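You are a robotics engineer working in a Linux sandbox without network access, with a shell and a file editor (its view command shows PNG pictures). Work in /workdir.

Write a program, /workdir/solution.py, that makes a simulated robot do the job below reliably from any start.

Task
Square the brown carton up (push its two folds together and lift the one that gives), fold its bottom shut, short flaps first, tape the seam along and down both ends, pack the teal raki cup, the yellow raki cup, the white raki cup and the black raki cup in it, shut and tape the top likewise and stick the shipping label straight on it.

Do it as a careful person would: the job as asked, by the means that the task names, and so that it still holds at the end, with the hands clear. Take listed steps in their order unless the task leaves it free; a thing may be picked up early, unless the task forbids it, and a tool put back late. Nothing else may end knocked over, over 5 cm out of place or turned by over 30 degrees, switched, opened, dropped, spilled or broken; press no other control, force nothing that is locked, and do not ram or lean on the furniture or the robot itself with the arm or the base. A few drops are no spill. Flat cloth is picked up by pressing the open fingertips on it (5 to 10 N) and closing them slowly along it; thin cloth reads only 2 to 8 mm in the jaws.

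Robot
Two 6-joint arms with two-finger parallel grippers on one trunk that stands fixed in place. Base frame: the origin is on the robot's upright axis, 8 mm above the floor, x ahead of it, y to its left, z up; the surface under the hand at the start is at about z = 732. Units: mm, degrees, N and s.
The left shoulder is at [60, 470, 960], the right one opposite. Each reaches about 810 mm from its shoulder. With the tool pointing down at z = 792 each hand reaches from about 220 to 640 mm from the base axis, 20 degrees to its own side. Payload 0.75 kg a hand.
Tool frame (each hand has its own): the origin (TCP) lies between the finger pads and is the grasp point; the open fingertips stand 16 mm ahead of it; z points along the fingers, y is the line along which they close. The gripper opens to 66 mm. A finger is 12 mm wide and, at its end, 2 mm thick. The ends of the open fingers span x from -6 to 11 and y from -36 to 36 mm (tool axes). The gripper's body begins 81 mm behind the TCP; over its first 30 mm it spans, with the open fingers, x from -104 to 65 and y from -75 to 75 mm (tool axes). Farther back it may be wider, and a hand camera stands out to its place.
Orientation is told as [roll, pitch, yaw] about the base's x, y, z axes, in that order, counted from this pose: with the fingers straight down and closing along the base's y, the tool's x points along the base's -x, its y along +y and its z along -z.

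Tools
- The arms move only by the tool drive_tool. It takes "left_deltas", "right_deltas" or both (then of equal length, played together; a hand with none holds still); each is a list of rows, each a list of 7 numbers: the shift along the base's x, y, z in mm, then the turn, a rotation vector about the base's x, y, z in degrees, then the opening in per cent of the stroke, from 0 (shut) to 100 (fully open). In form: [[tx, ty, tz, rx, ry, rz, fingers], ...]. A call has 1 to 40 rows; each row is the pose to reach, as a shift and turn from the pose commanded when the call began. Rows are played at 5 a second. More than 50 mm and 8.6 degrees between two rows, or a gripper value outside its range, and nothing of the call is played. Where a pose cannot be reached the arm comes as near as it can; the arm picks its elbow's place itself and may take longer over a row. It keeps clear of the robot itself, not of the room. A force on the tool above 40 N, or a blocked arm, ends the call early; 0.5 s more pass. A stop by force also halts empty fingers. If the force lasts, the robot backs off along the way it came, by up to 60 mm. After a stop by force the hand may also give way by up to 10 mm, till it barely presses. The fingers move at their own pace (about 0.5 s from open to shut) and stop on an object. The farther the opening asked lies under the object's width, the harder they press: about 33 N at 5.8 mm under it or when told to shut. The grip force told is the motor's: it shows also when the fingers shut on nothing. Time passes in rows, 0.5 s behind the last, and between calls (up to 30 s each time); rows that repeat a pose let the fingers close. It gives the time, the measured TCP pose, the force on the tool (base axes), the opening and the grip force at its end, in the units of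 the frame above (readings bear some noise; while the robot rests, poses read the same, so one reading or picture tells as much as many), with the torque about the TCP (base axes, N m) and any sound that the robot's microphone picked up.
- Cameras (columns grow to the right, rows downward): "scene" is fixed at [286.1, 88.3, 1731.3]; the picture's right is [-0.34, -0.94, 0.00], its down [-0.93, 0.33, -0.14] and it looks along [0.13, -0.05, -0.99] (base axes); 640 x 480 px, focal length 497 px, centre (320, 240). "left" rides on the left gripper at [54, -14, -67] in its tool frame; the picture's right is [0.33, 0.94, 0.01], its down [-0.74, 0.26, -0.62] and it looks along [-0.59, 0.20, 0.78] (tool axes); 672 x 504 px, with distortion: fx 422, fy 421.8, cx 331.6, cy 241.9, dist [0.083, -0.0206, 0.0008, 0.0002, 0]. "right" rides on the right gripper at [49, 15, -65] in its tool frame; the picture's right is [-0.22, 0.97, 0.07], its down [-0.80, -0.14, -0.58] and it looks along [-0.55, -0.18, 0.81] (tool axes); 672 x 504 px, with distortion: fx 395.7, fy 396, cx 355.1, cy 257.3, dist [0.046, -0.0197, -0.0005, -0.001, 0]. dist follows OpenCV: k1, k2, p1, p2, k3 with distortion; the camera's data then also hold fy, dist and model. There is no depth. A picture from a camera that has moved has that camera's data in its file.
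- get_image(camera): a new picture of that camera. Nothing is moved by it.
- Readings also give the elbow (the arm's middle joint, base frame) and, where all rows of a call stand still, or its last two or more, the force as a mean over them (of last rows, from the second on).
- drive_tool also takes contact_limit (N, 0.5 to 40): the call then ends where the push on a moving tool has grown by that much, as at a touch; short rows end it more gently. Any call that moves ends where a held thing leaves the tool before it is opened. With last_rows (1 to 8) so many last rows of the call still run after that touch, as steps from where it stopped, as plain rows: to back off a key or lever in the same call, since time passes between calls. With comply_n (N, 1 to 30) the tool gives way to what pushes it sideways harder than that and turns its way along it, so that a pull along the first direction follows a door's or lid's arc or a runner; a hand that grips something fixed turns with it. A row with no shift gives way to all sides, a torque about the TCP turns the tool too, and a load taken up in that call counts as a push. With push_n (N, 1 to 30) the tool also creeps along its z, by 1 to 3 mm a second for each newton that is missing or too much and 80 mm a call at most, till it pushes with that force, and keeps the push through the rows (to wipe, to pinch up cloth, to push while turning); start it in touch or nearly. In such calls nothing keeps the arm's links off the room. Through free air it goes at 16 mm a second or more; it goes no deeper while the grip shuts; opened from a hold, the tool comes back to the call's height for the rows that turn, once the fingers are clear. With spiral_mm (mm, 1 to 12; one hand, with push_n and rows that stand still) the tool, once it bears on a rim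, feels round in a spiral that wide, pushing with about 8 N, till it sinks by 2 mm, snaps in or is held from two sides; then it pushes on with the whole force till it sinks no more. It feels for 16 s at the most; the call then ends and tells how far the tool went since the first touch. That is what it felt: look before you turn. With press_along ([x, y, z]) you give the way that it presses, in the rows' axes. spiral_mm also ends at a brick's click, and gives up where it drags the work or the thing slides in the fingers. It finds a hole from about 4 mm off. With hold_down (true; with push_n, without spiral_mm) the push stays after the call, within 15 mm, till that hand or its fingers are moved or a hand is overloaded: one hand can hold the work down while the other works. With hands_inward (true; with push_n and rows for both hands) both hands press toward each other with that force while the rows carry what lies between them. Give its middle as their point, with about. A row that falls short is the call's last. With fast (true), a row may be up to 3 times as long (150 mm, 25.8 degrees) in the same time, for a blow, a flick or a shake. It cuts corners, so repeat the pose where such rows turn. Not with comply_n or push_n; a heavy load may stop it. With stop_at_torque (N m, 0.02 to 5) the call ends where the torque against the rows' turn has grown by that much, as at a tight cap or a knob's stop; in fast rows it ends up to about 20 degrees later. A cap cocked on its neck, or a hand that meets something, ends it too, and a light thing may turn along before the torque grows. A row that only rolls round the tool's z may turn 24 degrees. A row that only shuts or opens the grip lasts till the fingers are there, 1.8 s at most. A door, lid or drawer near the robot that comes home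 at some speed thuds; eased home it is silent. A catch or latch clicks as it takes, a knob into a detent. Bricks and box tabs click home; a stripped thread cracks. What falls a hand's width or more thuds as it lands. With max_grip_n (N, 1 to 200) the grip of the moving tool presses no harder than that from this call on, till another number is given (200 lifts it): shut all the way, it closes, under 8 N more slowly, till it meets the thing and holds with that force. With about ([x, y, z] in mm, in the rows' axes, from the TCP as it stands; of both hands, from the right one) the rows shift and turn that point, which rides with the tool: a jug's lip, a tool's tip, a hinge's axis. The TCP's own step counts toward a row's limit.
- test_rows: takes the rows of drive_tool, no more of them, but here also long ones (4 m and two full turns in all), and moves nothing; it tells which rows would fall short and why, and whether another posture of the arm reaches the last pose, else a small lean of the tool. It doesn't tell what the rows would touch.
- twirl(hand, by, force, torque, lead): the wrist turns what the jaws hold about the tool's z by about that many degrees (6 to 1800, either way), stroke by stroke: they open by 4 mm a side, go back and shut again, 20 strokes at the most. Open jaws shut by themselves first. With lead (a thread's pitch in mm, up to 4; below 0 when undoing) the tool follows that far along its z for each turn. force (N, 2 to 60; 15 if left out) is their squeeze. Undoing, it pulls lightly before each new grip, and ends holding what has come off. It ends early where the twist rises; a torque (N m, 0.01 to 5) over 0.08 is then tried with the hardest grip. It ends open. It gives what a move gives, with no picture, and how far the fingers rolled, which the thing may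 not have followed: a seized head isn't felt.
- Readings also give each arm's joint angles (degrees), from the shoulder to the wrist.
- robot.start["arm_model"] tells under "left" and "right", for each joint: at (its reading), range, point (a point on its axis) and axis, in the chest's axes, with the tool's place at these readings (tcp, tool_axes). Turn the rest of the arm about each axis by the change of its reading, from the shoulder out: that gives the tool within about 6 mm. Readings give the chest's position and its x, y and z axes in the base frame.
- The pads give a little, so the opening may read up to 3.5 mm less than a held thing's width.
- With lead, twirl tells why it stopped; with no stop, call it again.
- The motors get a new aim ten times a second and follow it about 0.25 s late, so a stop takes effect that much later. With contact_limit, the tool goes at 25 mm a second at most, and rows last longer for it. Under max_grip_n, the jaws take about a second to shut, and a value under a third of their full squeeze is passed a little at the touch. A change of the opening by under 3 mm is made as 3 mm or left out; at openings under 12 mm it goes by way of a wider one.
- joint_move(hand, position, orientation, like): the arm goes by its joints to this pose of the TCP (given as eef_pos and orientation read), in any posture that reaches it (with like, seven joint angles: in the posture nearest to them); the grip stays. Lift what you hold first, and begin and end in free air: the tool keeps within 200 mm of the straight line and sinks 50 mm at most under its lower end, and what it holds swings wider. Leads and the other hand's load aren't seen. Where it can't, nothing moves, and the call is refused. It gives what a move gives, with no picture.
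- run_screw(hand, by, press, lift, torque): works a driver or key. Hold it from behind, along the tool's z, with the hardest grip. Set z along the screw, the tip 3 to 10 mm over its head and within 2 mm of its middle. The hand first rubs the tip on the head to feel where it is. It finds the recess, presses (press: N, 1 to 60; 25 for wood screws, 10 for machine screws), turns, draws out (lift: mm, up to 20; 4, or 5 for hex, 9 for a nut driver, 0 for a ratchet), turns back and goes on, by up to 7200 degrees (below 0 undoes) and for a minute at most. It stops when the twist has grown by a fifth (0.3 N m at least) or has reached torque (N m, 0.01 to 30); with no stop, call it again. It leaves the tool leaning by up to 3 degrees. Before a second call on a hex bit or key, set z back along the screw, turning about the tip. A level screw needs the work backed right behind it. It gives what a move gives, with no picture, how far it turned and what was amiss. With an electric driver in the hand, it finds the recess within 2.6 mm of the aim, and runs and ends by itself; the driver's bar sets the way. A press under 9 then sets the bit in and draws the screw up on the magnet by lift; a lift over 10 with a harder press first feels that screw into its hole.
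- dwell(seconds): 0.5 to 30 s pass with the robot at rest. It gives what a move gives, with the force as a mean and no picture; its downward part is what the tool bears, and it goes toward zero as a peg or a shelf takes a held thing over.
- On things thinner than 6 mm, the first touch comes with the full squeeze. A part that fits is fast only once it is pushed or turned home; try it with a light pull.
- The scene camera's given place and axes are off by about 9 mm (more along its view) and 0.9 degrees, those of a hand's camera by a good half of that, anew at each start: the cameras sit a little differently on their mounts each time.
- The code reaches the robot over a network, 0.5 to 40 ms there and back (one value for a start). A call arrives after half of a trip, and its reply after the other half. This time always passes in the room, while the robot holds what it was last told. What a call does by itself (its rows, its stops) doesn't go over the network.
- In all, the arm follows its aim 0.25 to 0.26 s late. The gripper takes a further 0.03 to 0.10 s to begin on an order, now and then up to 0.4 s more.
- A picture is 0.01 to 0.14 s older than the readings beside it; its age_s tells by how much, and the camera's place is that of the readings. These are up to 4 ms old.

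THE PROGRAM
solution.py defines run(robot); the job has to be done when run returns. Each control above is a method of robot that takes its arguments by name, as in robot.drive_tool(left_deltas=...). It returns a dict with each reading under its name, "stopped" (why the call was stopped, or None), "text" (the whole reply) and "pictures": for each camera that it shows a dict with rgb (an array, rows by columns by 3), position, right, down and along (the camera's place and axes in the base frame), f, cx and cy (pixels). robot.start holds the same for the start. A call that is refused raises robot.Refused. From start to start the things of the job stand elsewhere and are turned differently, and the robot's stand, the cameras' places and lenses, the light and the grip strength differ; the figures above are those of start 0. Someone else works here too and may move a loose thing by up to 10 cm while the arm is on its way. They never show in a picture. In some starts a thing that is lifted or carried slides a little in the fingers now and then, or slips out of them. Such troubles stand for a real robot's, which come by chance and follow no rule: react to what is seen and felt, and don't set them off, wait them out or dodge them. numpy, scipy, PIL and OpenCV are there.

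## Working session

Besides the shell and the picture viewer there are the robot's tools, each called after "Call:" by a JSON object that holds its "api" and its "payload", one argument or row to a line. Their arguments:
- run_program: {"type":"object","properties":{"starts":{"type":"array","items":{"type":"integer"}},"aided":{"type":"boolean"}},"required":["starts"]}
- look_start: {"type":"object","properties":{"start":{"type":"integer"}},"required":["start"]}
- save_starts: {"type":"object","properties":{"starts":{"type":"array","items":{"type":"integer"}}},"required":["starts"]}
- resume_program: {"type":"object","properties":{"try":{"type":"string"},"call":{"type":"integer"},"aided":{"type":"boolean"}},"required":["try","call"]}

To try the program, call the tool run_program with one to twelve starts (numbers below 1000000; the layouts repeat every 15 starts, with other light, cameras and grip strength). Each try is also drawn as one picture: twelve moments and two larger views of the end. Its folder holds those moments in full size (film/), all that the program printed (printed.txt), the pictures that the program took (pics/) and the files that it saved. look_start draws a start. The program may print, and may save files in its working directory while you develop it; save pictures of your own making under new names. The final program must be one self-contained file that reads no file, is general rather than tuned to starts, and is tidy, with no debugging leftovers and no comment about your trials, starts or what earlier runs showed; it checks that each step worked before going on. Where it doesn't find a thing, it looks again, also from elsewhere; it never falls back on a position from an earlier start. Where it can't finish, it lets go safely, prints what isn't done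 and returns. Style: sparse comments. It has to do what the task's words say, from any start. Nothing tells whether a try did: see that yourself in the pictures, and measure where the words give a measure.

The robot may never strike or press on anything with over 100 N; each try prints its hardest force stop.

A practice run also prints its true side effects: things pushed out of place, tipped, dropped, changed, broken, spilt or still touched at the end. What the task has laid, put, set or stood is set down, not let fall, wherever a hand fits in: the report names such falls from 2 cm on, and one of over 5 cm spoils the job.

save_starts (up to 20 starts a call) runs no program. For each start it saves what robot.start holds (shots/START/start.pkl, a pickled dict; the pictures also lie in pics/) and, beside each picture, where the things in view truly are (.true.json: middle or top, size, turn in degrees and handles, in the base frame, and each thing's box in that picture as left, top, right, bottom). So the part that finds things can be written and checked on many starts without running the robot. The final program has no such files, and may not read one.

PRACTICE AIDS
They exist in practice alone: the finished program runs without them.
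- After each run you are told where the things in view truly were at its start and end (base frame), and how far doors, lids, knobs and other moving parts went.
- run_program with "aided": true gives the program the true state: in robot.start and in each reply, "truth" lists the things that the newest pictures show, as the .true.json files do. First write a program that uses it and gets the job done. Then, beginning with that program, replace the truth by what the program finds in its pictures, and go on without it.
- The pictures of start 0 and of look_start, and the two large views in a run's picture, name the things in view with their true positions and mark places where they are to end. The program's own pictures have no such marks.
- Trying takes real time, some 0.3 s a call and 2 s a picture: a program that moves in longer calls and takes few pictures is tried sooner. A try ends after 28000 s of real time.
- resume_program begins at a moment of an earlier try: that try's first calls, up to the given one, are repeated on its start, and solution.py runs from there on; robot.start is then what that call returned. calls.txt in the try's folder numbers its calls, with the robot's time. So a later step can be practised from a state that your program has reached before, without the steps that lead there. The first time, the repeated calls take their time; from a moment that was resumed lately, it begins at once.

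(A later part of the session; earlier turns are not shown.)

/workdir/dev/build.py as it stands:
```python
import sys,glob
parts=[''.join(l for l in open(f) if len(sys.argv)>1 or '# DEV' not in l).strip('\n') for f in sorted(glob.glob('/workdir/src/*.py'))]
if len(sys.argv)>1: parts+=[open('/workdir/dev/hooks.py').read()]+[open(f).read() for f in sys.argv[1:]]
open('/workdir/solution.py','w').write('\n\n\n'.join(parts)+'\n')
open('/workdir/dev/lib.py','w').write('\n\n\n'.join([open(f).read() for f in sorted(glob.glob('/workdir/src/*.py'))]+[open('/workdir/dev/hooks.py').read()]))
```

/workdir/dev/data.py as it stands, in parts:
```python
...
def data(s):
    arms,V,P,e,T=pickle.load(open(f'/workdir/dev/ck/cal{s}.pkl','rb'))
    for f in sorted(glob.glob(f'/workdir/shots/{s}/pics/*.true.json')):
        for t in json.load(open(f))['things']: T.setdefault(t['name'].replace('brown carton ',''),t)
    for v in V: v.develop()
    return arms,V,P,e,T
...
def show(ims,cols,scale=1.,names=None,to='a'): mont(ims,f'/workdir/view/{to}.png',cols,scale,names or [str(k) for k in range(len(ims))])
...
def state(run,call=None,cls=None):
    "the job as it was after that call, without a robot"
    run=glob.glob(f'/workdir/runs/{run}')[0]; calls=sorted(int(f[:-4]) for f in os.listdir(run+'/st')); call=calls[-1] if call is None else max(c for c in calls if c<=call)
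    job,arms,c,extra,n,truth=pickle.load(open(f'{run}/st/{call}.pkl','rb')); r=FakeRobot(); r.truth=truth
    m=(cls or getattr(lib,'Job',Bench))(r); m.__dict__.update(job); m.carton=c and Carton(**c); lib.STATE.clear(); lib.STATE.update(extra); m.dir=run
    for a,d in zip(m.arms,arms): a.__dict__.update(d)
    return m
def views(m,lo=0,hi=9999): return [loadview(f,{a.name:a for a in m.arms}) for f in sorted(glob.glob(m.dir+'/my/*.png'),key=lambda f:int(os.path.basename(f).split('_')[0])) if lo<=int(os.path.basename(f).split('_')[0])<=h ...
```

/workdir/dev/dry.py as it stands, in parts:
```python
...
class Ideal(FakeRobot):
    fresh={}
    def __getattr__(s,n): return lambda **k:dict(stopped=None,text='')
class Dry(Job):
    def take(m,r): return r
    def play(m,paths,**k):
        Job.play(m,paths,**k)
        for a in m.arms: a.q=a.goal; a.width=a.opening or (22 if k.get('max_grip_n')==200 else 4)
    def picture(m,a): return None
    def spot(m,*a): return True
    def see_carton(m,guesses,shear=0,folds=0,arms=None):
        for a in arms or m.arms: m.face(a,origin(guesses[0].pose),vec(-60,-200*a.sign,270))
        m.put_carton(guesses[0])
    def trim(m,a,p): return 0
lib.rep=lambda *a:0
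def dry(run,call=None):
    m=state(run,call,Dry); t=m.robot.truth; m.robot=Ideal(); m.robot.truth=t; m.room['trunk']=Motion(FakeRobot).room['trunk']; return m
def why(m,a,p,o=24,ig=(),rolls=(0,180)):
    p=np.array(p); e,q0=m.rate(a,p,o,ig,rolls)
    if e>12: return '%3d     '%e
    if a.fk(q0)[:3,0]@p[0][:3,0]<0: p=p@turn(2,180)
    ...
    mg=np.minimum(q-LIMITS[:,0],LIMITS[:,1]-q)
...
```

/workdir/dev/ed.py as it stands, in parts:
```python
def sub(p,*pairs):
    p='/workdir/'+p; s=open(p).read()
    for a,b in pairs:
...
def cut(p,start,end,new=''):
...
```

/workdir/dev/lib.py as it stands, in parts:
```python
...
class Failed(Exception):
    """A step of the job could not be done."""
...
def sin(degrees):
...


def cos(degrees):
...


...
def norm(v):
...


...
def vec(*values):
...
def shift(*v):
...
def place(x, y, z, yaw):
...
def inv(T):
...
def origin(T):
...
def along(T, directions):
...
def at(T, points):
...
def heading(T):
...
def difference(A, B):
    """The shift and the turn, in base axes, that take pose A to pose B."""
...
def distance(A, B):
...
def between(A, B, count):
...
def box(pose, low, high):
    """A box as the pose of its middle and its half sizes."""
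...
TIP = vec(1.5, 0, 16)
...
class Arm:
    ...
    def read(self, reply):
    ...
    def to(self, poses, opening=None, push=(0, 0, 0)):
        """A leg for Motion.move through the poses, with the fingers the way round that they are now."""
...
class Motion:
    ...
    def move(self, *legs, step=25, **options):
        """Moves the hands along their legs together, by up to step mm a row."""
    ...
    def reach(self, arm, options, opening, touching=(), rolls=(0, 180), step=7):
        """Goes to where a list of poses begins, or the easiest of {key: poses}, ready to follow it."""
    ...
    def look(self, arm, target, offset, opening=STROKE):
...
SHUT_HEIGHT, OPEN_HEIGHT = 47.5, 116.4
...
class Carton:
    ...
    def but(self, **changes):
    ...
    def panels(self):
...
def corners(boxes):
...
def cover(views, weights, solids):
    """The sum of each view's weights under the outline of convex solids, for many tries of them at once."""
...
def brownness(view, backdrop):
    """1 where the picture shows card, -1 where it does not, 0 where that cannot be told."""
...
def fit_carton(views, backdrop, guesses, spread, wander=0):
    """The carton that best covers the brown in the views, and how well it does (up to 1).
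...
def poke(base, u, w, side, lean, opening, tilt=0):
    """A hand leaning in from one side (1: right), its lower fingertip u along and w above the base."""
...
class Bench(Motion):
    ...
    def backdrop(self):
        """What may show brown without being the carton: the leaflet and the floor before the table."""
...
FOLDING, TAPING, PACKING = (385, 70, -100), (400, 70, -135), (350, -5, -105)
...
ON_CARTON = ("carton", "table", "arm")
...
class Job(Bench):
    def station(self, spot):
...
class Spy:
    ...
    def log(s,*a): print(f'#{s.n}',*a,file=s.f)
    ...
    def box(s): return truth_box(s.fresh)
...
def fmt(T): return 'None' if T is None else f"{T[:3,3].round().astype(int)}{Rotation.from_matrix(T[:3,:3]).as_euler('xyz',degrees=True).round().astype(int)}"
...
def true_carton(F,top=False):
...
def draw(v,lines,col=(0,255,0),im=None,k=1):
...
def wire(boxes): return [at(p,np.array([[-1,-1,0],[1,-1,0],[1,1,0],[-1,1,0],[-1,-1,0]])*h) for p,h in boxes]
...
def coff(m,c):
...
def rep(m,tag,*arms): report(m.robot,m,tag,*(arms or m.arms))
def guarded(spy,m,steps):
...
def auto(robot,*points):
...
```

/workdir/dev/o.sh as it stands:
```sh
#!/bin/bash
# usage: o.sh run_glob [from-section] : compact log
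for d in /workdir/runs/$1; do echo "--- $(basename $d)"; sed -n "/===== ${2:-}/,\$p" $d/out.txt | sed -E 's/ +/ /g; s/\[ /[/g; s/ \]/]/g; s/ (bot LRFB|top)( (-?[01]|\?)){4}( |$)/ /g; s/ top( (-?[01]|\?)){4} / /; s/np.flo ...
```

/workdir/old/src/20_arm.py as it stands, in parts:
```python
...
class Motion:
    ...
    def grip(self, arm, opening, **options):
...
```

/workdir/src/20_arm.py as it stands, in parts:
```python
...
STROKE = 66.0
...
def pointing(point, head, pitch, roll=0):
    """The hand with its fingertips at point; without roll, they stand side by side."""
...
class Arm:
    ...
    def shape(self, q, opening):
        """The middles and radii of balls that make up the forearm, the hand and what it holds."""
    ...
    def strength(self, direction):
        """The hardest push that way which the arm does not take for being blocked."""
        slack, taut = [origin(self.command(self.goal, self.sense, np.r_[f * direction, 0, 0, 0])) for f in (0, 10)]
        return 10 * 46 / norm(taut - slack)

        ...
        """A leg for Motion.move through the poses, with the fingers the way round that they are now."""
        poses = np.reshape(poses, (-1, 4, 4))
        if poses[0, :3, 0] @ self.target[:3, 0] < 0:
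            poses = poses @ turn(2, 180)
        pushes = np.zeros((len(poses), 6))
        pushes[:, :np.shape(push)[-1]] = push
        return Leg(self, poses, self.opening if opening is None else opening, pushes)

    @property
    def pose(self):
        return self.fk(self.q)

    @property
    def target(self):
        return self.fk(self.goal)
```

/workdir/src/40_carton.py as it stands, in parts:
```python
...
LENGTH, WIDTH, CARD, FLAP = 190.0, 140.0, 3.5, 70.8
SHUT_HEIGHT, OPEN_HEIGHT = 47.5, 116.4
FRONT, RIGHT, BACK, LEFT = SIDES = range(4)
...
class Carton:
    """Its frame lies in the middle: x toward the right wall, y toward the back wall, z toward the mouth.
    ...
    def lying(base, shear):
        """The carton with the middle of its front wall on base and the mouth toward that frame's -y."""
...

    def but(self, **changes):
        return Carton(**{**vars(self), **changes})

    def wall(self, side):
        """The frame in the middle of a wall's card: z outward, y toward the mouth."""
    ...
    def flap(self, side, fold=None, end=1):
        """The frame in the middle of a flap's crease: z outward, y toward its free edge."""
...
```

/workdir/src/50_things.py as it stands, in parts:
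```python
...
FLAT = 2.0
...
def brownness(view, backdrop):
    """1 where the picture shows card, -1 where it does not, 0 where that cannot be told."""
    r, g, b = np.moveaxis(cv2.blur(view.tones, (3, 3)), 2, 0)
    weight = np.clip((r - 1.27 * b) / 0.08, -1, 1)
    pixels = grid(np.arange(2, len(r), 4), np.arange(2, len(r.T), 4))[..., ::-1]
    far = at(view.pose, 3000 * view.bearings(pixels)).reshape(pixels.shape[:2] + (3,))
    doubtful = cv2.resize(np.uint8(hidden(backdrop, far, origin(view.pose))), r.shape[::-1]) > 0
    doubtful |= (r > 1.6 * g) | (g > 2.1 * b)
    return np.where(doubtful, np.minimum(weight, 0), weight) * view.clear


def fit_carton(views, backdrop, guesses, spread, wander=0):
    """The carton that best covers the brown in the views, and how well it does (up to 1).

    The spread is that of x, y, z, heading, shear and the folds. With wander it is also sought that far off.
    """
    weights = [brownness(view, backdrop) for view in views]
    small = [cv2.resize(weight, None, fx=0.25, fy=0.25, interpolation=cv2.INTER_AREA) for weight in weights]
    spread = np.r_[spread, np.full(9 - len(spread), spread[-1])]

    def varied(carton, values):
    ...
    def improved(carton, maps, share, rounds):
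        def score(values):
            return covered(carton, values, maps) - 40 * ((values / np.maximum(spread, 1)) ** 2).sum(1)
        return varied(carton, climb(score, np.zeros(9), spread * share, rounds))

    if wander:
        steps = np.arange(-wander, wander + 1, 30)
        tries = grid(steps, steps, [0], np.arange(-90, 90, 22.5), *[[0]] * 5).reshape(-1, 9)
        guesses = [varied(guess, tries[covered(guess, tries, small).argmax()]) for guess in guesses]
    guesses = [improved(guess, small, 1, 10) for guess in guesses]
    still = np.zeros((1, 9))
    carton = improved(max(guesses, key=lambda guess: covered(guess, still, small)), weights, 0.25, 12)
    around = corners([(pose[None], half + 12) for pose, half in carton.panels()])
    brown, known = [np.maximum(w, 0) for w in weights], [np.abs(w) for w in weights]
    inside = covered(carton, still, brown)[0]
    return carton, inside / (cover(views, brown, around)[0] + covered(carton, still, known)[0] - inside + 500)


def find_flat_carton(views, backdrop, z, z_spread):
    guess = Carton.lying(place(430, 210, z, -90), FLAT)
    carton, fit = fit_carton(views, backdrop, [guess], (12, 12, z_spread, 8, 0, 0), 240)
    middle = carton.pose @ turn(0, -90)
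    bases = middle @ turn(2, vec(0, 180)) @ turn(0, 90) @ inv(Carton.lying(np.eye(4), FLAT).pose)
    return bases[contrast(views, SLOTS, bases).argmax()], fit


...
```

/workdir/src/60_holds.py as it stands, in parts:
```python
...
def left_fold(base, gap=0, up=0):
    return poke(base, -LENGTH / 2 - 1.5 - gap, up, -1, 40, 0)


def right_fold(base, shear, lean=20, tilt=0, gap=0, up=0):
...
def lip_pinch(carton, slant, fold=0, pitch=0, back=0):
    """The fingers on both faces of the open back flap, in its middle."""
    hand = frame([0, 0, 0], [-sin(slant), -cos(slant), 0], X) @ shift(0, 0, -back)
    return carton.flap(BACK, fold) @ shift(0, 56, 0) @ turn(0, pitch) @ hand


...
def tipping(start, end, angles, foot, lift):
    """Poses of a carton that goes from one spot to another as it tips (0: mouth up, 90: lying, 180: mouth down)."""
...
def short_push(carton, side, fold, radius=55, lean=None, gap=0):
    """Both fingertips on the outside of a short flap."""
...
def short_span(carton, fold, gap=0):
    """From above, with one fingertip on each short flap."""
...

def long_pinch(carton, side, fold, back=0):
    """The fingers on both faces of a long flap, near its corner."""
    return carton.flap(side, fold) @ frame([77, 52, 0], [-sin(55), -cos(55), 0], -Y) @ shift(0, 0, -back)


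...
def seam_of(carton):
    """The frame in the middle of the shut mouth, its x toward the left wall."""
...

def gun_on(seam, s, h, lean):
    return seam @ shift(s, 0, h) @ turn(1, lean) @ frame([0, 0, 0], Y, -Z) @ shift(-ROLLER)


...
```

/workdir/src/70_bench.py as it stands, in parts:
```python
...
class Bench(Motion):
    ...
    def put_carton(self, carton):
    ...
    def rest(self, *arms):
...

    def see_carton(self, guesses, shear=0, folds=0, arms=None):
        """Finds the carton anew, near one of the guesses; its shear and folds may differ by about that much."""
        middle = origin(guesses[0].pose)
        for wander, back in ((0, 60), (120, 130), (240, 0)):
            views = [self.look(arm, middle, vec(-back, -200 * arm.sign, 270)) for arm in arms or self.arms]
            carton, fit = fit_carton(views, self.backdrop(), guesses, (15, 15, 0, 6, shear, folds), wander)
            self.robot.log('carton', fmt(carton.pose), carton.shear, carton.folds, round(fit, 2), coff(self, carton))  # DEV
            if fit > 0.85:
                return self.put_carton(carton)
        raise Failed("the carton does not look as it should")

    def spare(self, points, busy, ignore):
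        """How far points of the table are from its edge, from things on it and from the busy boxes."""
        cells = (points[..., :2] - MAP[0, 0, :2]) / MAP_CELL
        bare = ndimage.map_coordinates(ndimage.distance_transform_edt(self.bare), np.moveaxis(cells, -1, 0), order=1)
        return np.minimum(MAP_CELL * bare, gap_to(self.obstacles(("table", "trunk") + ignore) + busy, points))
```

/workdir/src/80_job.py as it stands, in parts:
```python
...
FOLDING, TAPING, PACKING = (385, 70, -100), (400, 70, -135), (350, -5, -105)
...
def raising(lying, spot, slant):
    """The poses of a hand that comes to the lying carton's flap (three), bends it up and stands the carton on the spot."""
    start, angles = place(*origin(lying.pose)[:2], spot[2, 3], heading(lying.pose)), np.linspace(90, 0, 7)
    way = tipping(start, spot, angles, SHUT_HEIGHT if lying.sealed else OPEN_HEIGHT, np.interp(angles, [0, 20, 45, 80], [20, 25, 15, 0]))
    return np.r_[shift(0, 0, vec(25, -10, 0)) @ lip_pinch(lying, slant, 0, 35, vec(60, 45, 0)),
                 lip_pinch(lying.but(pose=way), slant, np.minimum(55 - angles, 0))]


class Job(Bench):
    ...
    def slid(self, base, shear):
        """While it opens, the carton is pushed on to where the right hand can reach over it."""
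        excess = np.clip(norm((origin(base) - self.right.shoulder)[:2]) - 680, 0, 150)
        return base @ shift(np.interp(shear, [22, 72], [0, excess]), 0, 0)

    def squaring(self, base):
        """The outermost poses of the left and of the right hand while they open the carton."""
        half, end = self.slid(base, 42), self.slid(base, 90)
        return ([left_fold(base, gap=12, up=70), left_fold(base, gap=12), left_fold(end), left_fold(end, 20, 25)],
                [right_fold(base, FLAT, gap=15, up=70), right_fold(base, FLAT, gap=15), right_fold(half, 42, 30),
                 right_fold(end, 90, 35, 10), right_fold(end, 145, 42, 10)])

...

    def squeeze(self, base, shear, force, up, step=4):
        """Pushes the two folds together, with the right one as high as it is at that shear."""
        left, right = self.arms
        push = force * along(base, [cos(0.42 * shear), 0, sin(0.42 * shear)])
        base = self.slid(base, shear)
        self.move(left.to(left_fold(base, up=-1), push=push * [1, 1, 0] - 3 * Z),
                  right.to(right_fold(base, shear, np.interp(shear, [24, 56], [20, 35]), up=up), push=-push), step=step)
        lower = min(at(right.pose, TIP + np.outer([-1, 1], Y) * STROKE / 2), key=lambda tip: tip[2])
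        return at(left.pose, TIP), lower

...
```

```bash
cd /workdir && cat > exp/x.py <<'EOF'
def run(robot):
    spy,m=auto(robot,('066_start1',150),('066_start2',183),('066_start6',171)); L,R=m.arms; B=[m.carton.base]; home=B[0]
    lf=lambda gap=0,up=0,lean=38,g=0:poke(B[0],-95-gap,(g+4)*sin(lean)+up,-1,lean,-g-4)
    rf=lambda gap=0,up=0,lean=20:poke(B[0],235+gap,up,1,lean,66)
    m.reach(L,[lf(10,50),lf()],0,ON_CARTON); m.reach(R,[rf(10,50),rf()],66,ON_CARTON); g=origin(home)-origin(spy.box()[0])
    h=lambda:at(R.pose,TIP+np.outer([-1,1],Y)*33)[:,2].min()-home[2,3]
    for ll,rl in((40,20),(48,20),(32,20)):
      res=[]
      for w in np.linspace(5.5,10.5,11):
        m.move(L.to(lf(15,15,ll)),R.to(rf(15,15,rl)),step=10)
        t=spy.box()[0]; B[0]=place(*(origin(t)+g)[:2],home[2,3],heading(t)); u=B[0][:3,0]
        m.move(L.to([lf(8,10,ll),lf(8,-2,ll)],push=[0*Z,-2*Z]),R.to([rf(8,10,rl),rf(8,-3,rl)],push=[0*Z,-2*Z]),step=2); z0=h()-2*sin(rl); l0=at(L.pose,TIP)[2]
        up=z0+w-3.5
        for _ in range(5):
            m.move(R.to(rf(8,up,rl)),step=2); miss=z0+w-h()
            if miss<.3: break
            up+=.85*miss
        h0=h()-z0; B[0]=B[0]@shift(8,0,0)
        m.move(L.to(lf(0,-2,ll),push=3*u-2*Z),step=2); h1=h()-z0; l1=at(L.pose,TIP)[2]-l0
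        for f in(4,6,7,8,9,10,11,12,13):
            m.move(L.to(lf(0,-2,ll),push=f*u-2*Z),R.to(rf(0,up+(0 if f<6 else 10+f),rl),push=-f*u),step=2)
            if spy.box()[1]>2.5: break
        else: f=99
        res.append(f'{h0:.1f}({h1-h0:.0f},{l1:.0f}):{f if f<99 else "-"}')
        B[0]=home; m.move(L.to(lf(0,-2,ll),push=4*u-1*Z),R.to(rf(0,up+8,rl),push=-5*u),step=3)
        m.move(L.to(lf(0,-2,ll)),R.to(rf(0,up,rl)),step=2)
      spy.log(ll,rl,' '.join(res))
EOF
python3 dev/build.py exp/x.py
```

```text
(no output)
```

Call:
{"api": "resume_program", "payload": {
  "try": "066_start6",
  "call": 171,
  "aided": true
}}

```text
start 6: the program ran to its end; ended at 954 s after 415 calls; force stops 0; side effects: pk carton is still touched; picture: runs/073_start6/film.png
truly, at the start (base frame, mm): brown carton middle [390.0, 214.0, 749.0], turned -59.0 degrees; teal raki cup middle [431.0, -74.0, 773.0], turned -154.0 degrees; brown carton inside top [356.0, 194.0, 821.0], turned -59.0 degrees; yellow raki cup middle [589.0, -26.0, 773.0], turned -177.0 degrees; white raki cup middle [358.0, -27.0, 773.0], turned 64.0 degrees; black raki cup middle [519.0, -14.0, 773.0], turned 145.0 degrees; shipping label middle [560.0, -167.0, 823.0], turned -120.0 degrees; brown carton left wall middle [377.0, 236.0, 756.0], turned to 2.0 degrees (shut 90.0, open 0.0); brown carton left bottom flap middle [311.0, 195.0, 756.0], turned to 0.0 degrees (shut 90.0, open 0.0); brown carton front bottom flap middle [320.0, 172.0, 749.0], turned to -0.0 degrees (shut 90.0, open 0.0); brown carton left top flap middle [443.0, 276.0, 756.0], turned to 0.0 degrees (shut 90.0, open 0.0); brown carton front top flap middle [459.0, 257.0, 749.0], turned to -0.0 degrees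 (shut 90.0, open 0.0); brown carton back wall middle [463.0, 95.0, 758.0], turned to 178.0 degrees (shut 90.0, open 0.0); brown carton back bottom flap middle [394.0, 53.0, 758.0], turned to 0.0 degrees (shut 90.0, open 0.0); brown carton back top flap middle [532.0, 137.0, 758.0], turned to 0.0 degrees (shut 90.0, open 0.0); label feeder middle [583.0, -180.0, 785.0], turned -120.0 degrees
truly, at the end (base frame, mm): brown carton middle [457.0, 173.0, 751.0], turned -115.0 degrees; teal raki cup middle [426.0, -202.0, 773.0], turned -158.0 degrees; brown carton inside top [421.0, 189.0, 823.0], turned -115.0 degrees; yellow raki cup middle [503.0, -275.0, 773.0], turned 150.0 degrees; white raki cup middle [325.0, -202.0, 773.0], turned 59.0 degrees; black raki cup middle [425.0, -278.0, 773.0], turned 85.0 degrees; shipping label middle [560.0, -167.0, 823.0], turned -120.0 degrees; brown carton back wall middle [398.0, 46.0, 758.0], turned to 178.0 degrees (shut 90.0, open 0.0); brown carton left wall middle [468.0, 196.0, 757.0], turned to 2.0 degrees (shut 90.0, open 0.0); brown carton back top flap middle [472.0, 12.0, 757.0], turned to 0.1 degrees (shut 90.0, open 0.0); brown carton back bottom flap middle [325.0, 80.0, 758.0], turned to 0.4 degrees (shut 90.0, open 0.0); brown carton left bottom flap middle [397.0, 228.0, 757.0], turned to 0.1 degrees (shut 90.0, open 0.0); brown carton left top flap middle [538.0, 163.0, 757.0], turned to 0.3 degrees (shut 90.0, open 0.0); brown carton front bottom flap middle [383.0, 207.0, 751.0], turned to 0.3 degrees (shut 90.0, open 0.0); brown carton front top flap middle [531.0, 139.0, 750.0], turned to 0.1 degrees (shut 90.0, open 0.0); red tape gun middle [506.0, 506.0, 776.0], turned -6.0 degrees
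truly, parts that move: brown carton left wall turns from 90 (shut) to 0 (open) degrees: 2 at the start, 2 to 10.2 on the way, 2 at the end; brown carton left bottom flap turns from 90 (shut) to 0 (open) degrees: 0 at the start, 0 to 0.1 on the way, 0.1 at the end; brown carton front bottom flap turns from 90 (shut) to 0 (open) degrees: -0 at the start, -0 to 0.3 on the way, 0.3 at the end; brown carton left top flap turns from 90 (shut) to 0 (open) degrees: 0 at the start, 0 to 0.5 on the way, 0.3 at the end; brown carton front top flap turns from 90 (shut) to 0 (open) degrees: -0 at the start, -0.1 to 0.1 on the way, 0.1 at the end; brown carton back wall turns from 90 (shut) to 0 (open) degrees: 178 at the start, 169.8 to 178 on the way, 178 at the end; brown carton back bottom flap turns from 90 (shut) to 0 (open) degrees: 0 at the start, 0 to 0.5 on the way, 0.4 at the end; brown carton back top flap turns from 90 (shut) to 0 (open) degrees: 0 at the start, 0 to 0.1 on the way, 0.1 at the end
```

```bash
cd /workdir && cat runs/073*/out.txt | cut -c1-600; tail -3 runs/073*/printed.txt
```

```text
#324 40 20 6.0(-0,-0):- 7.5(-0,-0):9 6.6(0,0):- 6.7(-0,-1):- 7.9(-0,-2):7 8.9(0,0):6 8.2(-0,-0):7 9.9(-0,0):11 9.4(-0,-1):9 10.8(-0,-0):- 10.6(-0,-1):12
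#446 48 20 5.4(0,-0):12 6.6(0,1):8 7.5(-0,0):8 6.8(-0,-0):9 8.0(0,0):6 7.7(-0,-0):6 8.4(0,0):6 9.3(-0,0):6 9.7(0,-0):6 10.8(-0,-1):8 10.4(-0,-0):6
#586 32 20 5.9(0,1):- 7.1(-1,0):12 7.0(-0,-1):11 7.9(-0,-2):7 7.6(0,-0):6 8.4(-0,0):6 9.0(0,1):7 9.6(0,-1):7 10.3(-0,-1):8 11.0(-0,-1):7 10.5(-0,-1):-
```

```bash
cd /workdir && cat > /tmp/a.py <<'EOF'
exec(open('/workdir/dev/data.py').read())
ims=[]
for run in('066_start1','066_start2'):
    m=state(run); V=views(m)[-2:]; t=true_carton({**V[0].truth,**V[1].truth}); t.pose=STATE['g']@t.pose
    guess=t.but(pose=m.station(FOLDING)@shift(0,0,OPEN_HEIGHT),shear=88,folds=(0,0,0,0))
    for g,sp in((t,(1,1,0,.5,1,1)),(guess,(15,15,0,6,4,4))):
        t0=time.time(); c,fit=fit_carton(V,m.backdrop(),[g],sp); print(run,round(fit,3),difference(t.pose,c.pose),c.shear-t.shear,c.folds,time.time()-t0)
    for v in V:
        w=brownness(v,m.backdrop()); ims+=[draw(v,wire(t.panels())),cv2.cvtColor(np.uint8(127+127*w),8)]
show(ims,4,.5)
EOF
python3 /tmp/a.py
```

```text
066_start1 0.905 [ 0.4 -1.   0.   0.  -0.   0.5] 1.0782834229775773 [2.5 0.7 0.2 2.8] 0.46968746185302734
066_start1 0.89 [ -1.9 -14.1  -0.1   0.    0.   -0.7] 12.906494075768336 [ 2.5 11.9  0.5  4.8] 0.44455885887145996
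066_start2 0.902 [ 2.  -0.6  0.   0.  -0.  -0.1] -1.787890897183928 [2.9 2.7 1.8 2.4] 0.4646189212799072
066_start2 0.914 [ 2.5 -1.8  0.1 -0.  -0.  -0. ] -1.332338548230112 [ 2.3  4.5  2.7 11. ] 0.43709683418273926
```

View /workdir/view/a.png

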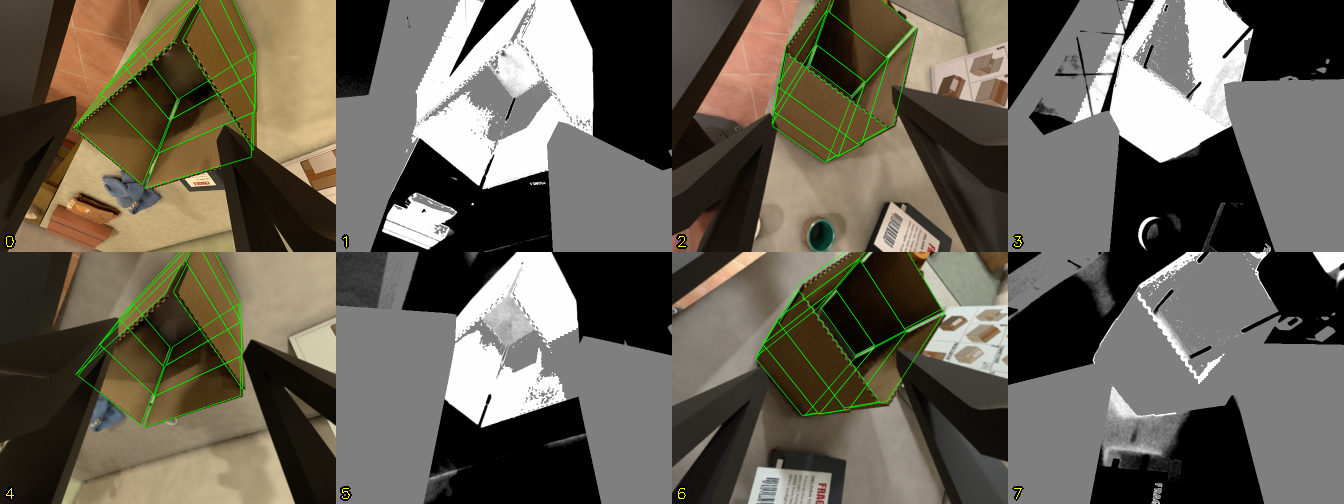

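```bash
cd /workdir && cat > /tmp/e.py <<'EOF'
import sys; sys.path.insert(0,'/workdir/dev')
from ed import *
sub('src/20_arm.py',('10 * 46 /','10 * 57 /'))
sub('src/60_holds.py',('-1, 40, 0)','-1, 45, 0)'),
('''def long_pinch(carton, side, fold, back=0):''','''def long_pinch(carton, side, fold, slant, back=0):'''),('[-sin(55), -cos(55), 0]','[-sin(slant), -cos(slant), 0]'),
('''def gun_on(''','''def press(seam, s, aside, h, askew, pitch):
    return seam @ pointing([s, aside, h + 6 * cos(pitch)], askew, pitch)


def gun_on('''))
sub('src/50_things.py',('(r > 1.6 * g) | (g > 2.1 * b)','(r > 1.6 * g + 0.1) | (g > 2.1 * b + 0.15)'))
cut('src/50_things.py','    around = corners(','def find_flat','''    return carton, agreement(views, backdrop, carton)


''')
sub('src/50_things.py',('def fit_carton(','''def agreement(views, backdrop, carton):
    """How well the carton covers the brown in the views (up to 1)."""
    weights = [brownness(view, backdrop) for view in views]
    brown, known = [np.maximum(w, 0) for w in weights], [np.abs(w) for w in weights]
    panels, around = [corners([(pose[None], half + more) for pose, half in carton.panels()]) for more in (0, 12)]
    inside = cover(views, brown, panels)[0]
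    return inside / (cover(views, brown, around)[0] + cover(views, known, panels)[0] - inside + 500)


def fit_carton('''),(', and how well it does (up to 1).',', and how well it does.'),
('guesses = [improved(guess, small, 1, 10) for guess in guesses]','guesses = [improved(improved(guess, small, 1, 12), small, 0.6, 12) for guess in guesses]'),
('weights, 0.25, 12)','weights, 0.25, 16)'))
cut('src/70_bench.py','    def see_carton(','    def spare(','''    def see_carton(self, guesses, shear=0, folds=0, arms=None):
        """Finds the carton anew, near one of the guesses; its shear and folds may differ by about that much."""
        carton = guesses[0]
        for wander in (0, 120, 240):
            middle = origin(carton.pose)
            views = [self.look(arm, middle, vec(x, -y * arm.sign, z)) for arm in arms or self.arms
                     for x, y, z in ((-90, 150, 390), (0, 330, 280))]
            carton, fit = fit_carton(views, self.backdrop(), guesses, (15, 15, 0, 6, shear, folds), wander)
            self.robot.log('carton', fmt(carton.pose), round(carton.shear), carton.folds.round(), round(fit, 2), coff(self, carton))  # DEV
            if fit > 0.85:
                self.put_carton(carton)
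                return views
        raise Failed("the carton does not look as it should")

    def close_in(self, plan, arms, **doubts):
        """Brings the hands before the carton as plan does, and sees that it is still there."""
        for _ in range(3):
            carton = self.carton
            chosen = plan(carton)
            fit = agreement([self.picture(arm) for arm in arms], self.backdrop(), carton)
            self.robot.log('close in', round(fit, 2))  # DEV
            if fit > 0.8:
                return chosen
            self.see_carton([carton], arms=arms, **doubts)
            if distance(carton.pose, self.carton.pose) < 8:
                return plan(self.carton)
        raise Failed("the carton does not stay in its place")

''')
cut('src/80_job.py','    def squeeze(',None,'''    def fingertips(self):
        """Where each hand's lower fingertip is."""
        return [min(at(arm.pose, TIP + np.outer([-1, 1], Y) * arm.width / 2), key=lambda tip: tip[2])
                for arm in self.arms]

    def squeeze(self, base, shear, force, up):
        """Pushes the folds together, the right one as high as it is at that shear. Tells how far apart they are."""
        push = force * along(base, [cos(0.42 * shear), 0, sin(0.42 * shear)])
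        base = self.slid(base, shear)
        self.move(self.left.to(left_fold(base), push=push * [1, 1, 0] - 2 * Z * (shear < 30)),
                  self.right.to(right_fold(base, shear, np.interp(shear, [26, 56], [20, 35]), up=up), push=-push), step=3)
        return norm(np.subtract(*self.fingertips()))

    def crack(self, base, height):
        """Opens the flat carton a little. Returns the right hand's offset in height, or None if it does not give.

        It gives only to fingertips right on the lines of its folds, so their heights are taken from the table.
        """
        left, right = self.arms
        self.move(left.to(left_fold(base, 18, 15)), right.to(right_fold(base, 0, up=12)), step=8)
        self.move(left.to(left_fold(base, 18, -2), push=-2 * Z), right.to(right_fold(base, 0, up=-7), push=-2 * Z), step=2)
        wanted = self.fingertips()[1][2] + height
        up, miss = wanted - base[2, 3] - 12, 0
        for _ in range(6):
            up += 0.85 * miss
            self.move(right.to(right_fold(base, FLAT, up=up)), step=2)
            miss = wanted - self.fingertips()[1][2]
            if miss < 0.4:
                break
        self.move(left.to(left_fold(base, up=-1), push=3 * base[:3, 0] - 2 * Z), step=2)
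        flat = self.squeeze(base, FLAT, 5, up)
        if abs(flat - LENGTH - WIDTH) > 7:
            raise Failed("the fingertips missed the carton's folds")
        hardest = min(13, left.strength(base[:3, 0]), right.strength(base[:3, 0]))
        for shear, force in ((7, 8), (11, hardest - 1), (15, hardest), (20, 9), (26, 8)):
            span = self.squeeze(base, shear, force, up)
        self.robot.log('crack', np.r_[wanted - base[2, 3], miss, hardest, flat, flat - span], self.robot.box()[1])  # DEV
        if span < flat - 3.5:
            return up
        self.squeeze(base, 10, 6, up)
        for force in (4, 0):
            self.squeeze(base @ shift(-9, 0, 0), 4, force, up)
        self.move(left.to(left_fold(base, 18, 2)), right.to(right_fold(base, 4, up=up)), step=3)
        return None

    def square(self):
        def plan(carton):
            for arm, poses, opening in zip(self.arms, self.squaring(carton.base), (0, STROKE)):
                self.reach(arm, poses, opening, ON_CARTON)

        left, right = self.arms
        self.close_in(plan, self.arms)
        base = self.carton.base @ shift(9, 0, 0)
        for height in (7.9, 8.7, 7.1, 7.9):
            high = self.crack(base, height)
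            if high is not None:
                break
        else:
            raise Failed("the flat carton does not give")
        for shear, force in ((32, 7), (42, 5.5), (56, 4), (72, 3.5)):
            self.squeeze(base, shear, force, high)
            self.robot.log(shear, self.robot.box()[1], fmt(self.robot.box()[0]))  # DEV
        base = self.slid(base, 90)
        for shear in (80, 88, 95):
            self.move(left.to(left_fold(base, up=shear - 73), push=2 * base[:3, 0]),
                      right.to(right_fold(base, shear, 35, 10, up=high), push=along(base, [-3, 0, -6])), step=5)
        self.move(left.to([left_fold(base, 25, 25), left_fold(base, 170, 170)]), step=12)
        arc = [right_fold(base, shear, 42, 10, up=high) for shear in np.linspace(95, 141, 6)]
        for _ in range(5):
            self.move(right.to(arc[1:], push=along(base, [-1, 0, -6])), step=7)
            self.robot.log('far', self.robot.box()[1], right.force)  # DEV
            self.move(right.to(arc[-2::-1], push=-4 * Z), step=7)
        self.move(right.to([right_fold(base, shear, 38, 10, up=high + up) for shear, up in ((90, 2), (84, 2), (82, 40))]), step=4)
        self.put_carton(Carton.lying(base, 89))
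        self.see_carton([self.carton], shear=8)

    def lead(self, ways):
        """Takes the carton by its open back flap along the easiest of ways(carton): three poses to get hold, then on."""
        def plan(carton):
            options = ways(carton)
            return options[self.reach(arm, options, 30, ("carton", "arm"))]

        arm = self.left
        self.rest(self.right)
        way = self.close_in(plan, [arm])
        self.move(arm.to(way[1:3]), step=7)
        self.grip([arm], 0, max_grip_n=200)
        self.move(arm.to(way[3:-1]), step=7)
        rep(self, 'led', arm)  # DEV
        self.move(arm.to(way[-1]), step=3)
        rep(self, 'down', arm)  # DEV
        self.grip([arm], 24)
        self.move(arm.to(way[-1] @ shift(0, 0, -60)), step=10)

    def standing(self, spot):
        return self.carton.but(pose=self.station(spot) @ shift(0, 0, self.carton.foot))

    def stand_up(self, spot):
        self.lead(lambda carton: {slant: raising(carton, self.station(spot), slant) for slant in (30, 40, 15, 0)})
        self.put_carton(self.standing(spot))
        self.see_carton([self.carton], shear=4, folds=4)

    def slide(self, spot):
        self.lead(lambda carton: {slant: sliding(carton, self.standing(spot).pose, slant) for slant in (30, 15, 45)})
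        self.put_carton(self.standing(spot))
        self.see_carton([self.carton], shear=4, folds=4)

    def crease_short_flaps(self):
        def plan(carton):
            for arm, side in hands:
                poses = [short_push(carton, side, 0, 100, gap=30), short_push(carton, side, 0, gap=15)]
                self.reach(arm, poses + [short_push(carton, side, fold) for fold in (30, 70, 102)], 60, ("carton", "arm"))

        def bend(folds, force=0, gap=0):
            shapes = [(carton.but(shear=np.interp(fold, [10, 35], [carton.shear, 90])), fold) for fold in folds]
            self.move(*[arm.to([short_push(shape, side, fold, gap=gap) for shape, fold in shapes],
                               push=[-force * min(1, fold / 40) * shape.flap(side, fold)[:3, 2] for shape, fold in shapes])
                        for arm, side in hands], step=5)
            rep(self, 'short')  # DEV

        hands = list(zip(self.arms, (LEFT, RIGHT)))
        self.close_in(plan, self.arms, shear=3, folds=3)
        carton = self.carton
        bend([0], gap=15)
        for folds in ([0, 15, 30, 45, 60, 75, 90, 102], [80, 102]):
            bend(folds, 3)
            bend([80, 55])
        bend([50], gap=15)
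        self.put_carton(carton.but(shear=90, folds=np.maximum(carton.folds, [-90, 56, -90, 56])))

    def hold_short_flaps(self):
        """Ends with the left hand on both of them."""
        left, right = self.arms
        carton = self.carton
        spans = [short_span(carton, fold) for fold in (56, 70, 85, 100)]
        self.reach(left, [shift(-40 * carton.pose[:3, 0]) @ short_span(carton, 56, 30)] + spans, STROKE, ("carton", "arm"))
        self.move(right.to(short_push(carton, RIGHT, 56, 40, 60, 9)), step=10)
        self.move(right.to([short_push(carton, RIGHT, fold, 40, 60, 1) for fold in (56, 70, 85, 96)], push=-4 * Z), step=4)
        self.move(left.to(short_span(carton, 56, 8)), step=8)
        self.move(left.to(spans, push=-2 * Z), step=4)
        self.move(left.to(spans[-1], push=-10 * Z))
        self.move(right.to(shift(along(carton.pose, [60, 0, 40])) @ right.target), step=10)
        rep(self, 'span')  # DEV
        self.put_carton(carton.but(folds=np.maximum(carton.folds, [-90, 92, -90, 92])))

    def fold_long_flaps(self):
        """Folds them over the short flaps, and by them turns the carton to where it is taped."""
        def take(arm, folds):
            side, fold = sides[arm], carton.folds[sides[arm]]
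            slants[arm] = self.reach(arm, {slant: np.r_[
                long_pinch(carton, side, fold, slant, vec(70, 0)), long_pinch(carton, side, np.array(folds), slant),
                long_pinch(turning, side, 44, slant), long_pinch(turned, side, ends[arm], slant)]
                for slant in (55, 48, 42, 62, 35)}, 24, ("carton", "arm"))
            self.move(arm.to(long_pinch(carton, side, fold, slants[arm])), step=7)
            self.grip([arm], 0, max_grip_n=200)
            rep(self, f'pinch {slants[arm]}', arm)  # DEV
            if arm.width < 1.2:
                raise Failed("a long flap was missed")
            bend(arm, carton, folds)

        def leg(arm, shape, folds):
            poses = long_pinch(shape, sides[arm], np.array(folds), slants[arm])
            twist = -np.clip(6 * np.array(folds), 0, 200)[..., None] * shape.wall(sides[arm])[..., :3, 0]
            return arm.to(poses, push=np.c_[np.tile(-2 * Z, (len(poses), 1)), twist])

        def bend(arm, shape, folds):
            self.move(leg(arm, shape, folds), step=6)
            rep(self, f'long {folds[-1]}', arm)  # DEV

        def release(arm, fold):
            self.move(arm.to(arm.target))
            self.grip([arm], 20)
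            self.move(arm.to(long_pinch(turned, sides[arm], fold, slants[arm], 70)), step=10)
            rep(self, 'off', arm)  # DEV

        left, right = self.arms
        carton, turned = self.carton, self.standing(TAPING)
        turning = carton.but(pose=shift(0, 0, vec(5, 5, 5, 5, 5, 0)) @ between(carton.pose, turned.pose, 6))
        sides, slants = {left: BACK, right: FRONT}, {}
        ends = {left: vec(47, 52), right: vec(60, 75, 88)}
        take(right, [10, 20, 30, 38])
        self.move(left.to(shift(0, 0, 100) @ left.target), step=6)
        self.move(left.to(shift(along(carton.pose, [-80, 0, 40])) @ left.target))
        self.put_carton(carton.but(folds=np.maximum(carton.folds, [40, 0, -90, 0])))
        take(left, [10, 20, 32, 44])
        self.move(*[leg(arm, turning, [44] * 6) for arm in self.arms], step=7)
        rep(self, 'turned')  # DEV
        bend(right, turned, [*ends[right], 65, 42])
        release(right, 42)
        bend(left, turned, ends[left])
        self.put_carton(turned.but(folds=(41, 90, 52, 90)))
        seam = seam_of(turned)
        self.reach(right, [press(seam, -40, 5, h, 0, 55) for h in (85, 0)], STROKE, ("carton", "arm"))
        self.move(right.to(press(seam, -40, 5, 36, 0, 55), push=-4 * Z), step=5)
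        release(left, 52)
        for _ in range(2):
            self.move(right.to(press(seam, -40, 0, 0, 0, 55), push=-12 * Z), step=5)
            rep(self, 'pressed', right)  # DEV
            self.move(right.to(press(seam, -40, 0, 60, 0, 55)), step=6)
        self.put_carton(turned.but(folds=(53, 90, 53, 90)))
        self.see_carton([self.carton], shear=2, folds=6)
''')
sub('src/80_job.py',('''    way = tipping(start, spot, angles, SHUT_HEIGHT if lying.sealed else OPEN_HEIGHT, np.interp(angles, [0, 20, 45, 80], [20, 25, 15, 0]))
    return np.r_[shift(0, 0, vec(25, -10, 0)) @ lip_pinch(lying, slant, 0, 35, vec(60, 45, 0)),
                 lip_pinch(lying.but(pose=way), slant, np.minimum(55 - angles, 0))]
''','''    way = tipping(start, spot, angles, lying.foot, np.interp(angles, [0, 20, 45, 80], [20, 25, 15, 0]))
    way = lip_pinch(lying.but(pose=way), slant, np.minimum(55 - angles, 0))
    return np.r_[shift(0, 0, vec(25, -10, 0)) @ lip_pinch(lying, slant, 0, 35, vec(60, 45, 0)),
                 way, shift(0, 0, -16) @ way[-1:]]


def sliding(carton, goal, slant):
    """Likewise, of one that slides the standing carton to the goal."""
    way = lip_pinch(carton.but(pose=between(carton.pose, goal, 6)), slant, carton.folds[BACK])
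    return np.r_[lip_pinch(carton, slant, carton.folds[BACK], 0, vec(70, 45, 0)), way]
'''),('[22, 72]','[26, 72]'),('left_fold(base, gap=12, up=70), left_fold(base, gap=12)','left_fold(base, 12, 70), left_fold(base, 12)'))
sub('src/40_carton.py',('''    def but(''','''    @property
    def foot(self):
        return SHUT_HEIGHT if self.sealed else OPEN_HEIGHT

    def but('''))
sub('dev/dry.py',('''    def trim(m,a,p): return 0
''','''    def crack(m,base,h):
        m.move(m.left.to(left_fold(base)),m.right.to(right_fold(base,2))); return 0
    def close_in(m,plan,arms,**k): return plan(m.carton)
    def choose(m,a,options,o,ig=(),rolls=(0,180)):
        try: k,q=Job.choose(m,a,options,o,ig,rolls)
        except Failed: print('  NO',a.name,{k:why(m,a,p,o,ig,rolls) for k,p in list(options.items())[:8]}); raise
        w=why(m,a,options[k],o,ig,rolls)
        if int(w[:3])<8: print('  tight',a.name,sys._getframe(2).f_code.co_name,k,w)
        return k,q
'''),("vec(-60,-200*a.sign,270)","vec(0,-330*a.sign,280)"),("    fresh={}\n","    fresh={}\n    def box(s): return np.eye(4),0\n    def log(s,*a): pass\n"),
("(22 if k.get('max_grip_n')==200 else 4)","(22 if sys._getframe(2).f_code.co_name=='take_gun' or a.load else 4)"))
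EOF
python3 /tmp/e.py && cat > exp/x.py <<'EOF'
def run(robot):
    spy,m=auto(robot,('066_start1',150),('066_start2',183),('066_start6',171))
    guarded(spy,m,[('square',m.square),('stand',lambda:m.stand_up(FOLDING)),('short',m.crease_short_flaps),('hold',m.hold_short_flaps),('long',m.fold_long_flaps)])
EOF
python3 dev/build.py exp/x.py; cat > /tmp/a.py <<'EOF'
exec(open('/workdir/dev/dry.py').read())
import traceback
for run,c in(('066_start1',150),('066_start2',183),('066_start6',171)):
    m=dry(run,c); print(run)
    try:
        m.square(); m.stand_up(FOLDING); m.crease_short_flaps(); m.hold_short_flaps(); m.fold_long_flaps()
        print(' top'); m.put_carton(Carton(np.eye(4),90,sealed=True)); m.put_carton(m.standing(PACKING)); m.rest()
        m.slide(FOLDING); m.crease_short_flaps(); m.hold_short_flaps(); m.fold_long_flaps()
    except Failed as e: print('FAILED',e,[f.name for f in traceback.extract_tb(e.__traceback__)][1:])
EOF
python3 /tmp/a.py
```

```text
066_start1
  tight left plan 0   6j1@1 
 top
066_start2
 top
  tight right take 42   3tea14
066_start6
 top
```

Call:
{"api": "resume_program", "payload": {
  "try": "066_start1",
  "call": 150,
  "aided": true
}}

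```text
start 1: the program ran to its end; ended at 585 s after 107 calls; force stops 0; side effects: none; picture: runs/074_start1/film.png
truly, at the start (base frame, mm): teal raki cup middle [432.0, -163.0, 759.0], turned 63.0 degrees; brown carton inside top [460.0, 289.0, 808.0], turned -108.0 degrees; yellow raki cup middle [378.0, 8.0, 759.0], turned -8.0 degrees; white raki cup middle [311.0, -171.0, 759.0], turned 150.0 degrees; black raki cup middle [465.0, -69.0, 759.0], turned 8.0 degrees; shipping label middle [581.0, -146.0, 809.0], turned -113.0 degrees; label feeder middle [605.0, -157.0, 772.0], turned -113.0 degrees; brown carton back bottom flap middle [378.0, 168.0, 745.0], turned to 0.0 degrees (shut 90.0, open 0.0); brown carton right bottom flap middle [374.0, 143.0, 738.0], turned to -0.0 degrees (shut 90.0, open 0.0); brown carton right wall middle [448.0, 119.0, 738.0], turned to 2.0 degrees (shut 90.0, open 0.0); brown carton right top flap middle [522.0, 96.0, 738.0], turned to -0.0 degrees (shut 90.0, open 0.0); brown carton back wall middle [456.0, 143.0, 745.0], turned to 178.0 degrees (shut 90.0, open 0.0); brown carton back top flap middle [533.0, 119.0, 745.0], turned to 0.0 degrees (shut 90.0, open 0.0); brown carton front bottom flap middle [421.0, 301.0, 736.0], turned to 0.0 degrees (shut 90.0, open 0.0); brown carton left bottom flap middle [432.0, 324.0, 742.0], turned to 0.0 degrees (shut 90.0, open 0.0); brown carton left wall middle [506.0, 301.0, 742.0], turned to 2.0 degrees (shut 90.0, open 0.0)
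truly, at the end (base frame, mm): brown carton middle [549.0, 219.0, 819.0], turned -93.0 degrees; teal raki cup middle [432.0, -163.0, 759.0], turned 63.0 degrees; white raki cup middle [311.0, -171.0, 759.0], turned 150.0 degrees; black raki cup middle [478.0, -247.0, 759.0], turned -6.0 degrees; shipping label middle [581.0, -146.0, 809.0], turned -113.0 degrees; brown carton back bottom flap middle [461.0, 76.0, 823.0], turned to -7.8 degrees (shut 90.0, open 0.0); brown carton left bottom flap middle [470.0, 199.0, 903.0], turned to 1.2 degrees (shut 90.0, open 0.0); brown carton right bottom flap middle [466.0, 103.0, 737.0], turned to 2.2 degrees (shut 90.0, open 0.0); brown carton back wall middle [542.0, 76.0, 821.0], turned to 120.6 degrees (shut 90.0, open 0.0); brown carton front bottom flap middle [468.0, 222.0, 819.0], turned to 0.9 degrees (shut 90.0, open 0.0); brown carton left wall middle [548.0, 196.0, 903.0], turned to 59.4 degrees (shut 90.0, open 0.0); brown carton right wall middle [543.0, 99.0, 736.0], turned to 59.4 degrees (shut 90.0, open 0.0); brown carton back top flap middle [623.0, 72.0, 821.0], turned to -0.7 degrees (shut 90.0, open 0.0); brown carton left top flap middle [625.0, 192.0, 904.0], turned to -1.0 degrees (shut 90.0, open 0.0); brown carton front top flap middle [630.0, 215.0, 819.0], turned to 0.9 degrees (shut 90.0, open 0.0); label feeder middle [605.0, -157.0, 772.0], turned -113.0 degrees
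truly, parts that move: brown carton back bottom flap turns from 90 (shut) to 0 (open) degrees: 0 at the start, -19.4 to 1.3 on the way, -7.8 at the end; brown carton right bottom flap turns from 90 (shut) to 0 (open) degrees: -0 at the start, -0 to 2.6 on the way, 2.2 at the end; brown carton right wall turns from 90 (shut) to 0 (open) degrees: 2 at the start, 2 to 90.2 on the way, 59.4 at the end; brown carton right top flap turns from 90 (shut) to 0 (open) degrees: -0 at the start, -0.1 to -0 on the way, -0.1 at the end; brown carton back wall turns from 90 (shut) to 0 (open) degrees: 178 at the start, 45 to 178 on the way, 120.6 at the end; brown carton back top flap turns from 90 (shut) to 0 (open) degrees: 0 at the start, -2.3 to 0.9 on the way, -0.7 at the end; brown carton front bottom flap turns from 90 (shut) to 0 (open) degrees: 0 at the start, -8.9 to 0.9 on the way, 0.9 at the end; brown carton left bottom flap turns from 90 (shut) to 0 (open) degrees: 0 at the start, 0 to 10.5 on the way, 1.2 at the end
```

```bash
cd /workdir && dev/o.sh '074_*' square | cut -c1-170
```

```text
--- 074_start1
#150 ===== square t 323.2
#156 close in 0.99
#168 crack [9. -0.1 10.4 330.8 8.4] 26.0
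#169 32 32.1 [457 193 735][0 0 -123]
#170 42 43.1 [444 172 734][0 0 -123]
#171 56 55.8 [426 145 735][0 0 -123]
#172 72 71.7 [405 111 735][0 0 -123]
#177 far 135.0 [-4.4 -6.3 12.5]
#179 far 135.0 [-1.9 -3.7 11.1]
#181 far 135.0 [-1.2 -2.3 8.2]
#183 far 135.0 [-2.7 -3.4 11.8]
#185 far 135.0 [-2.9 -4. 11.]
#202 carton [401 105 807][90 0 -121] 91 [0. 0. 0. 0.] 0.96 off[0.6 0. -0.2 0.1 -0. 0.1] true 90 [0. 0. 0. 0.4]
#202 ===== stand t 438.9
#208 close in 0.89
#212 led wall 83 83 97 bot LRFB 0 0 1 -4 [315 85 850][-85 0 -99] L e[1 -1 1] F[-3 2 1] w2
#213 down wall 83 83 97 [312 87 851][-90 0 -100] L e[2 -1 6] F[2 0 8] w2
#231 carton [387 69 849][0 0 -100] 83 [25. 1. -5. 2.] 0.93 off[1. -0.6 -0.1 0. 0. 0.2] true 83 [0.8 0. -5.4 0.4]
#231 ===== short t 508.5
#238 close in 0.91
#239 short wall 83 83 97 bot LRFB 0 0 1 -5 top -0 ? 2 1 [312 87 851][-90 0 -100] L e[1 1 1] F[0 0 1] w60 R e[1 1 0] F[0 0 1] w61
#240 short wall 22 22 158 bot LRFB 10 3 -9 -19 top -0 ? -5 -2 [294 94 851][-90 0 -40] L e[3 -3 30] F[-6 9 27] w61 R e[4 -2 5] F[-3 -5 9] w60
#241 short wall 40 40 140 bot LRFB 4 3 -2 -14 [295 74 850][-82 0 -38] L e[-1 -1 0] F[2 -1 -1] w60 R e[2 -1 1] F[2 2 -1] w61
#242 short wall 26 26 154 bot LRFB 10 3 -8 -18 top -3 ? 5 -1 [301 82 850][-90 0 -37] L e[11 0 30] F[-3 5 27] w60 R e[3 -2 5] F[-2 -5 6] w61
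#243 short wall 40 40 140 bot LRFB 4 3 -2 -14 top -2 ? 1 -1 [297 73 849][-82 0 -37] L e[-1 -1 0] F[2 -1 0] w60 R e[2 0 2] F[2 2 0] w61
#244 short wall 52 52 128 bot LRFB 2 2 -1 -8 [310 70 847][-74 1 -38] L e[0 -1 1] F[2 0 0] w60 R e[0 1 1] F[2 2 -1] w61
#244 ===== hold t 543.9
#252 span wall 59 59 121 bot LRFB 1 2 1 -8 [549 220 818][0 59 -93] L e[-1 2 -10] F[1 0 0] w66 R e[0 1 0] F[1 2 -1] w61
#252 ===== long t 571.5
#256 pinch 55 wall 59 59 121 bot LRFB 1 2 1 -8 [549 220 818][0 59 -93] R e[0 0 -1] F[-2 -1 1] w0
#256 FAILED a long flap was missed ['fold_long_flaps1599', 'take1576']
#257 END t 585.0 cpu 6
```

```bash
cd /workdir && cat > exp/x.py <<'EOF'
def run(robot):
    spy,m=auto(robot,('074_start1',239)); carton=m.carton; hands=list(zip(m.arms,(LEFT,RIGHT)))
    for fold in(0,5,10,15,20,25,30,35,40,50,60):
        shape=carton.but(shear=np.interp(fold,[10,35],[carton.shear,90]))
        m.move(*[a.to(short_push(shape,s,fold),push=-3*min(1,fold/40)*shape.flap(s,fold)[:3,2]) for a,s in hands],step=5)
        t=true_carton(spy.fresh); t.pose=STATE['g']@t.pose
        spy.log(fold,t.shear,round(heading(t.pose)),t.folds,*[(at(inv(t.flap(s))@a.pose,TIP).round(),along(inv(t.flap(s)),a.force).round()) for a,s in hands])
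        if t.shear<55: break
EOF
python3 dev/build.py exp/x.py;  cat > /tmp/a.py <<'EOF'
exec(open('/workdir/dev/data.py').read())
m=state('074_start1',231); V=views(m,214,231); ims=[draw(v,wire(m.carton.panels())) for v in V]+[cv2.cvtColor(np.uint8(127+127*brownness(v,m.backdrop())),8) for v in V]
show(ims,4,.5)
EOF
python3 /tmp/a.py
```

```text
(no output)
```

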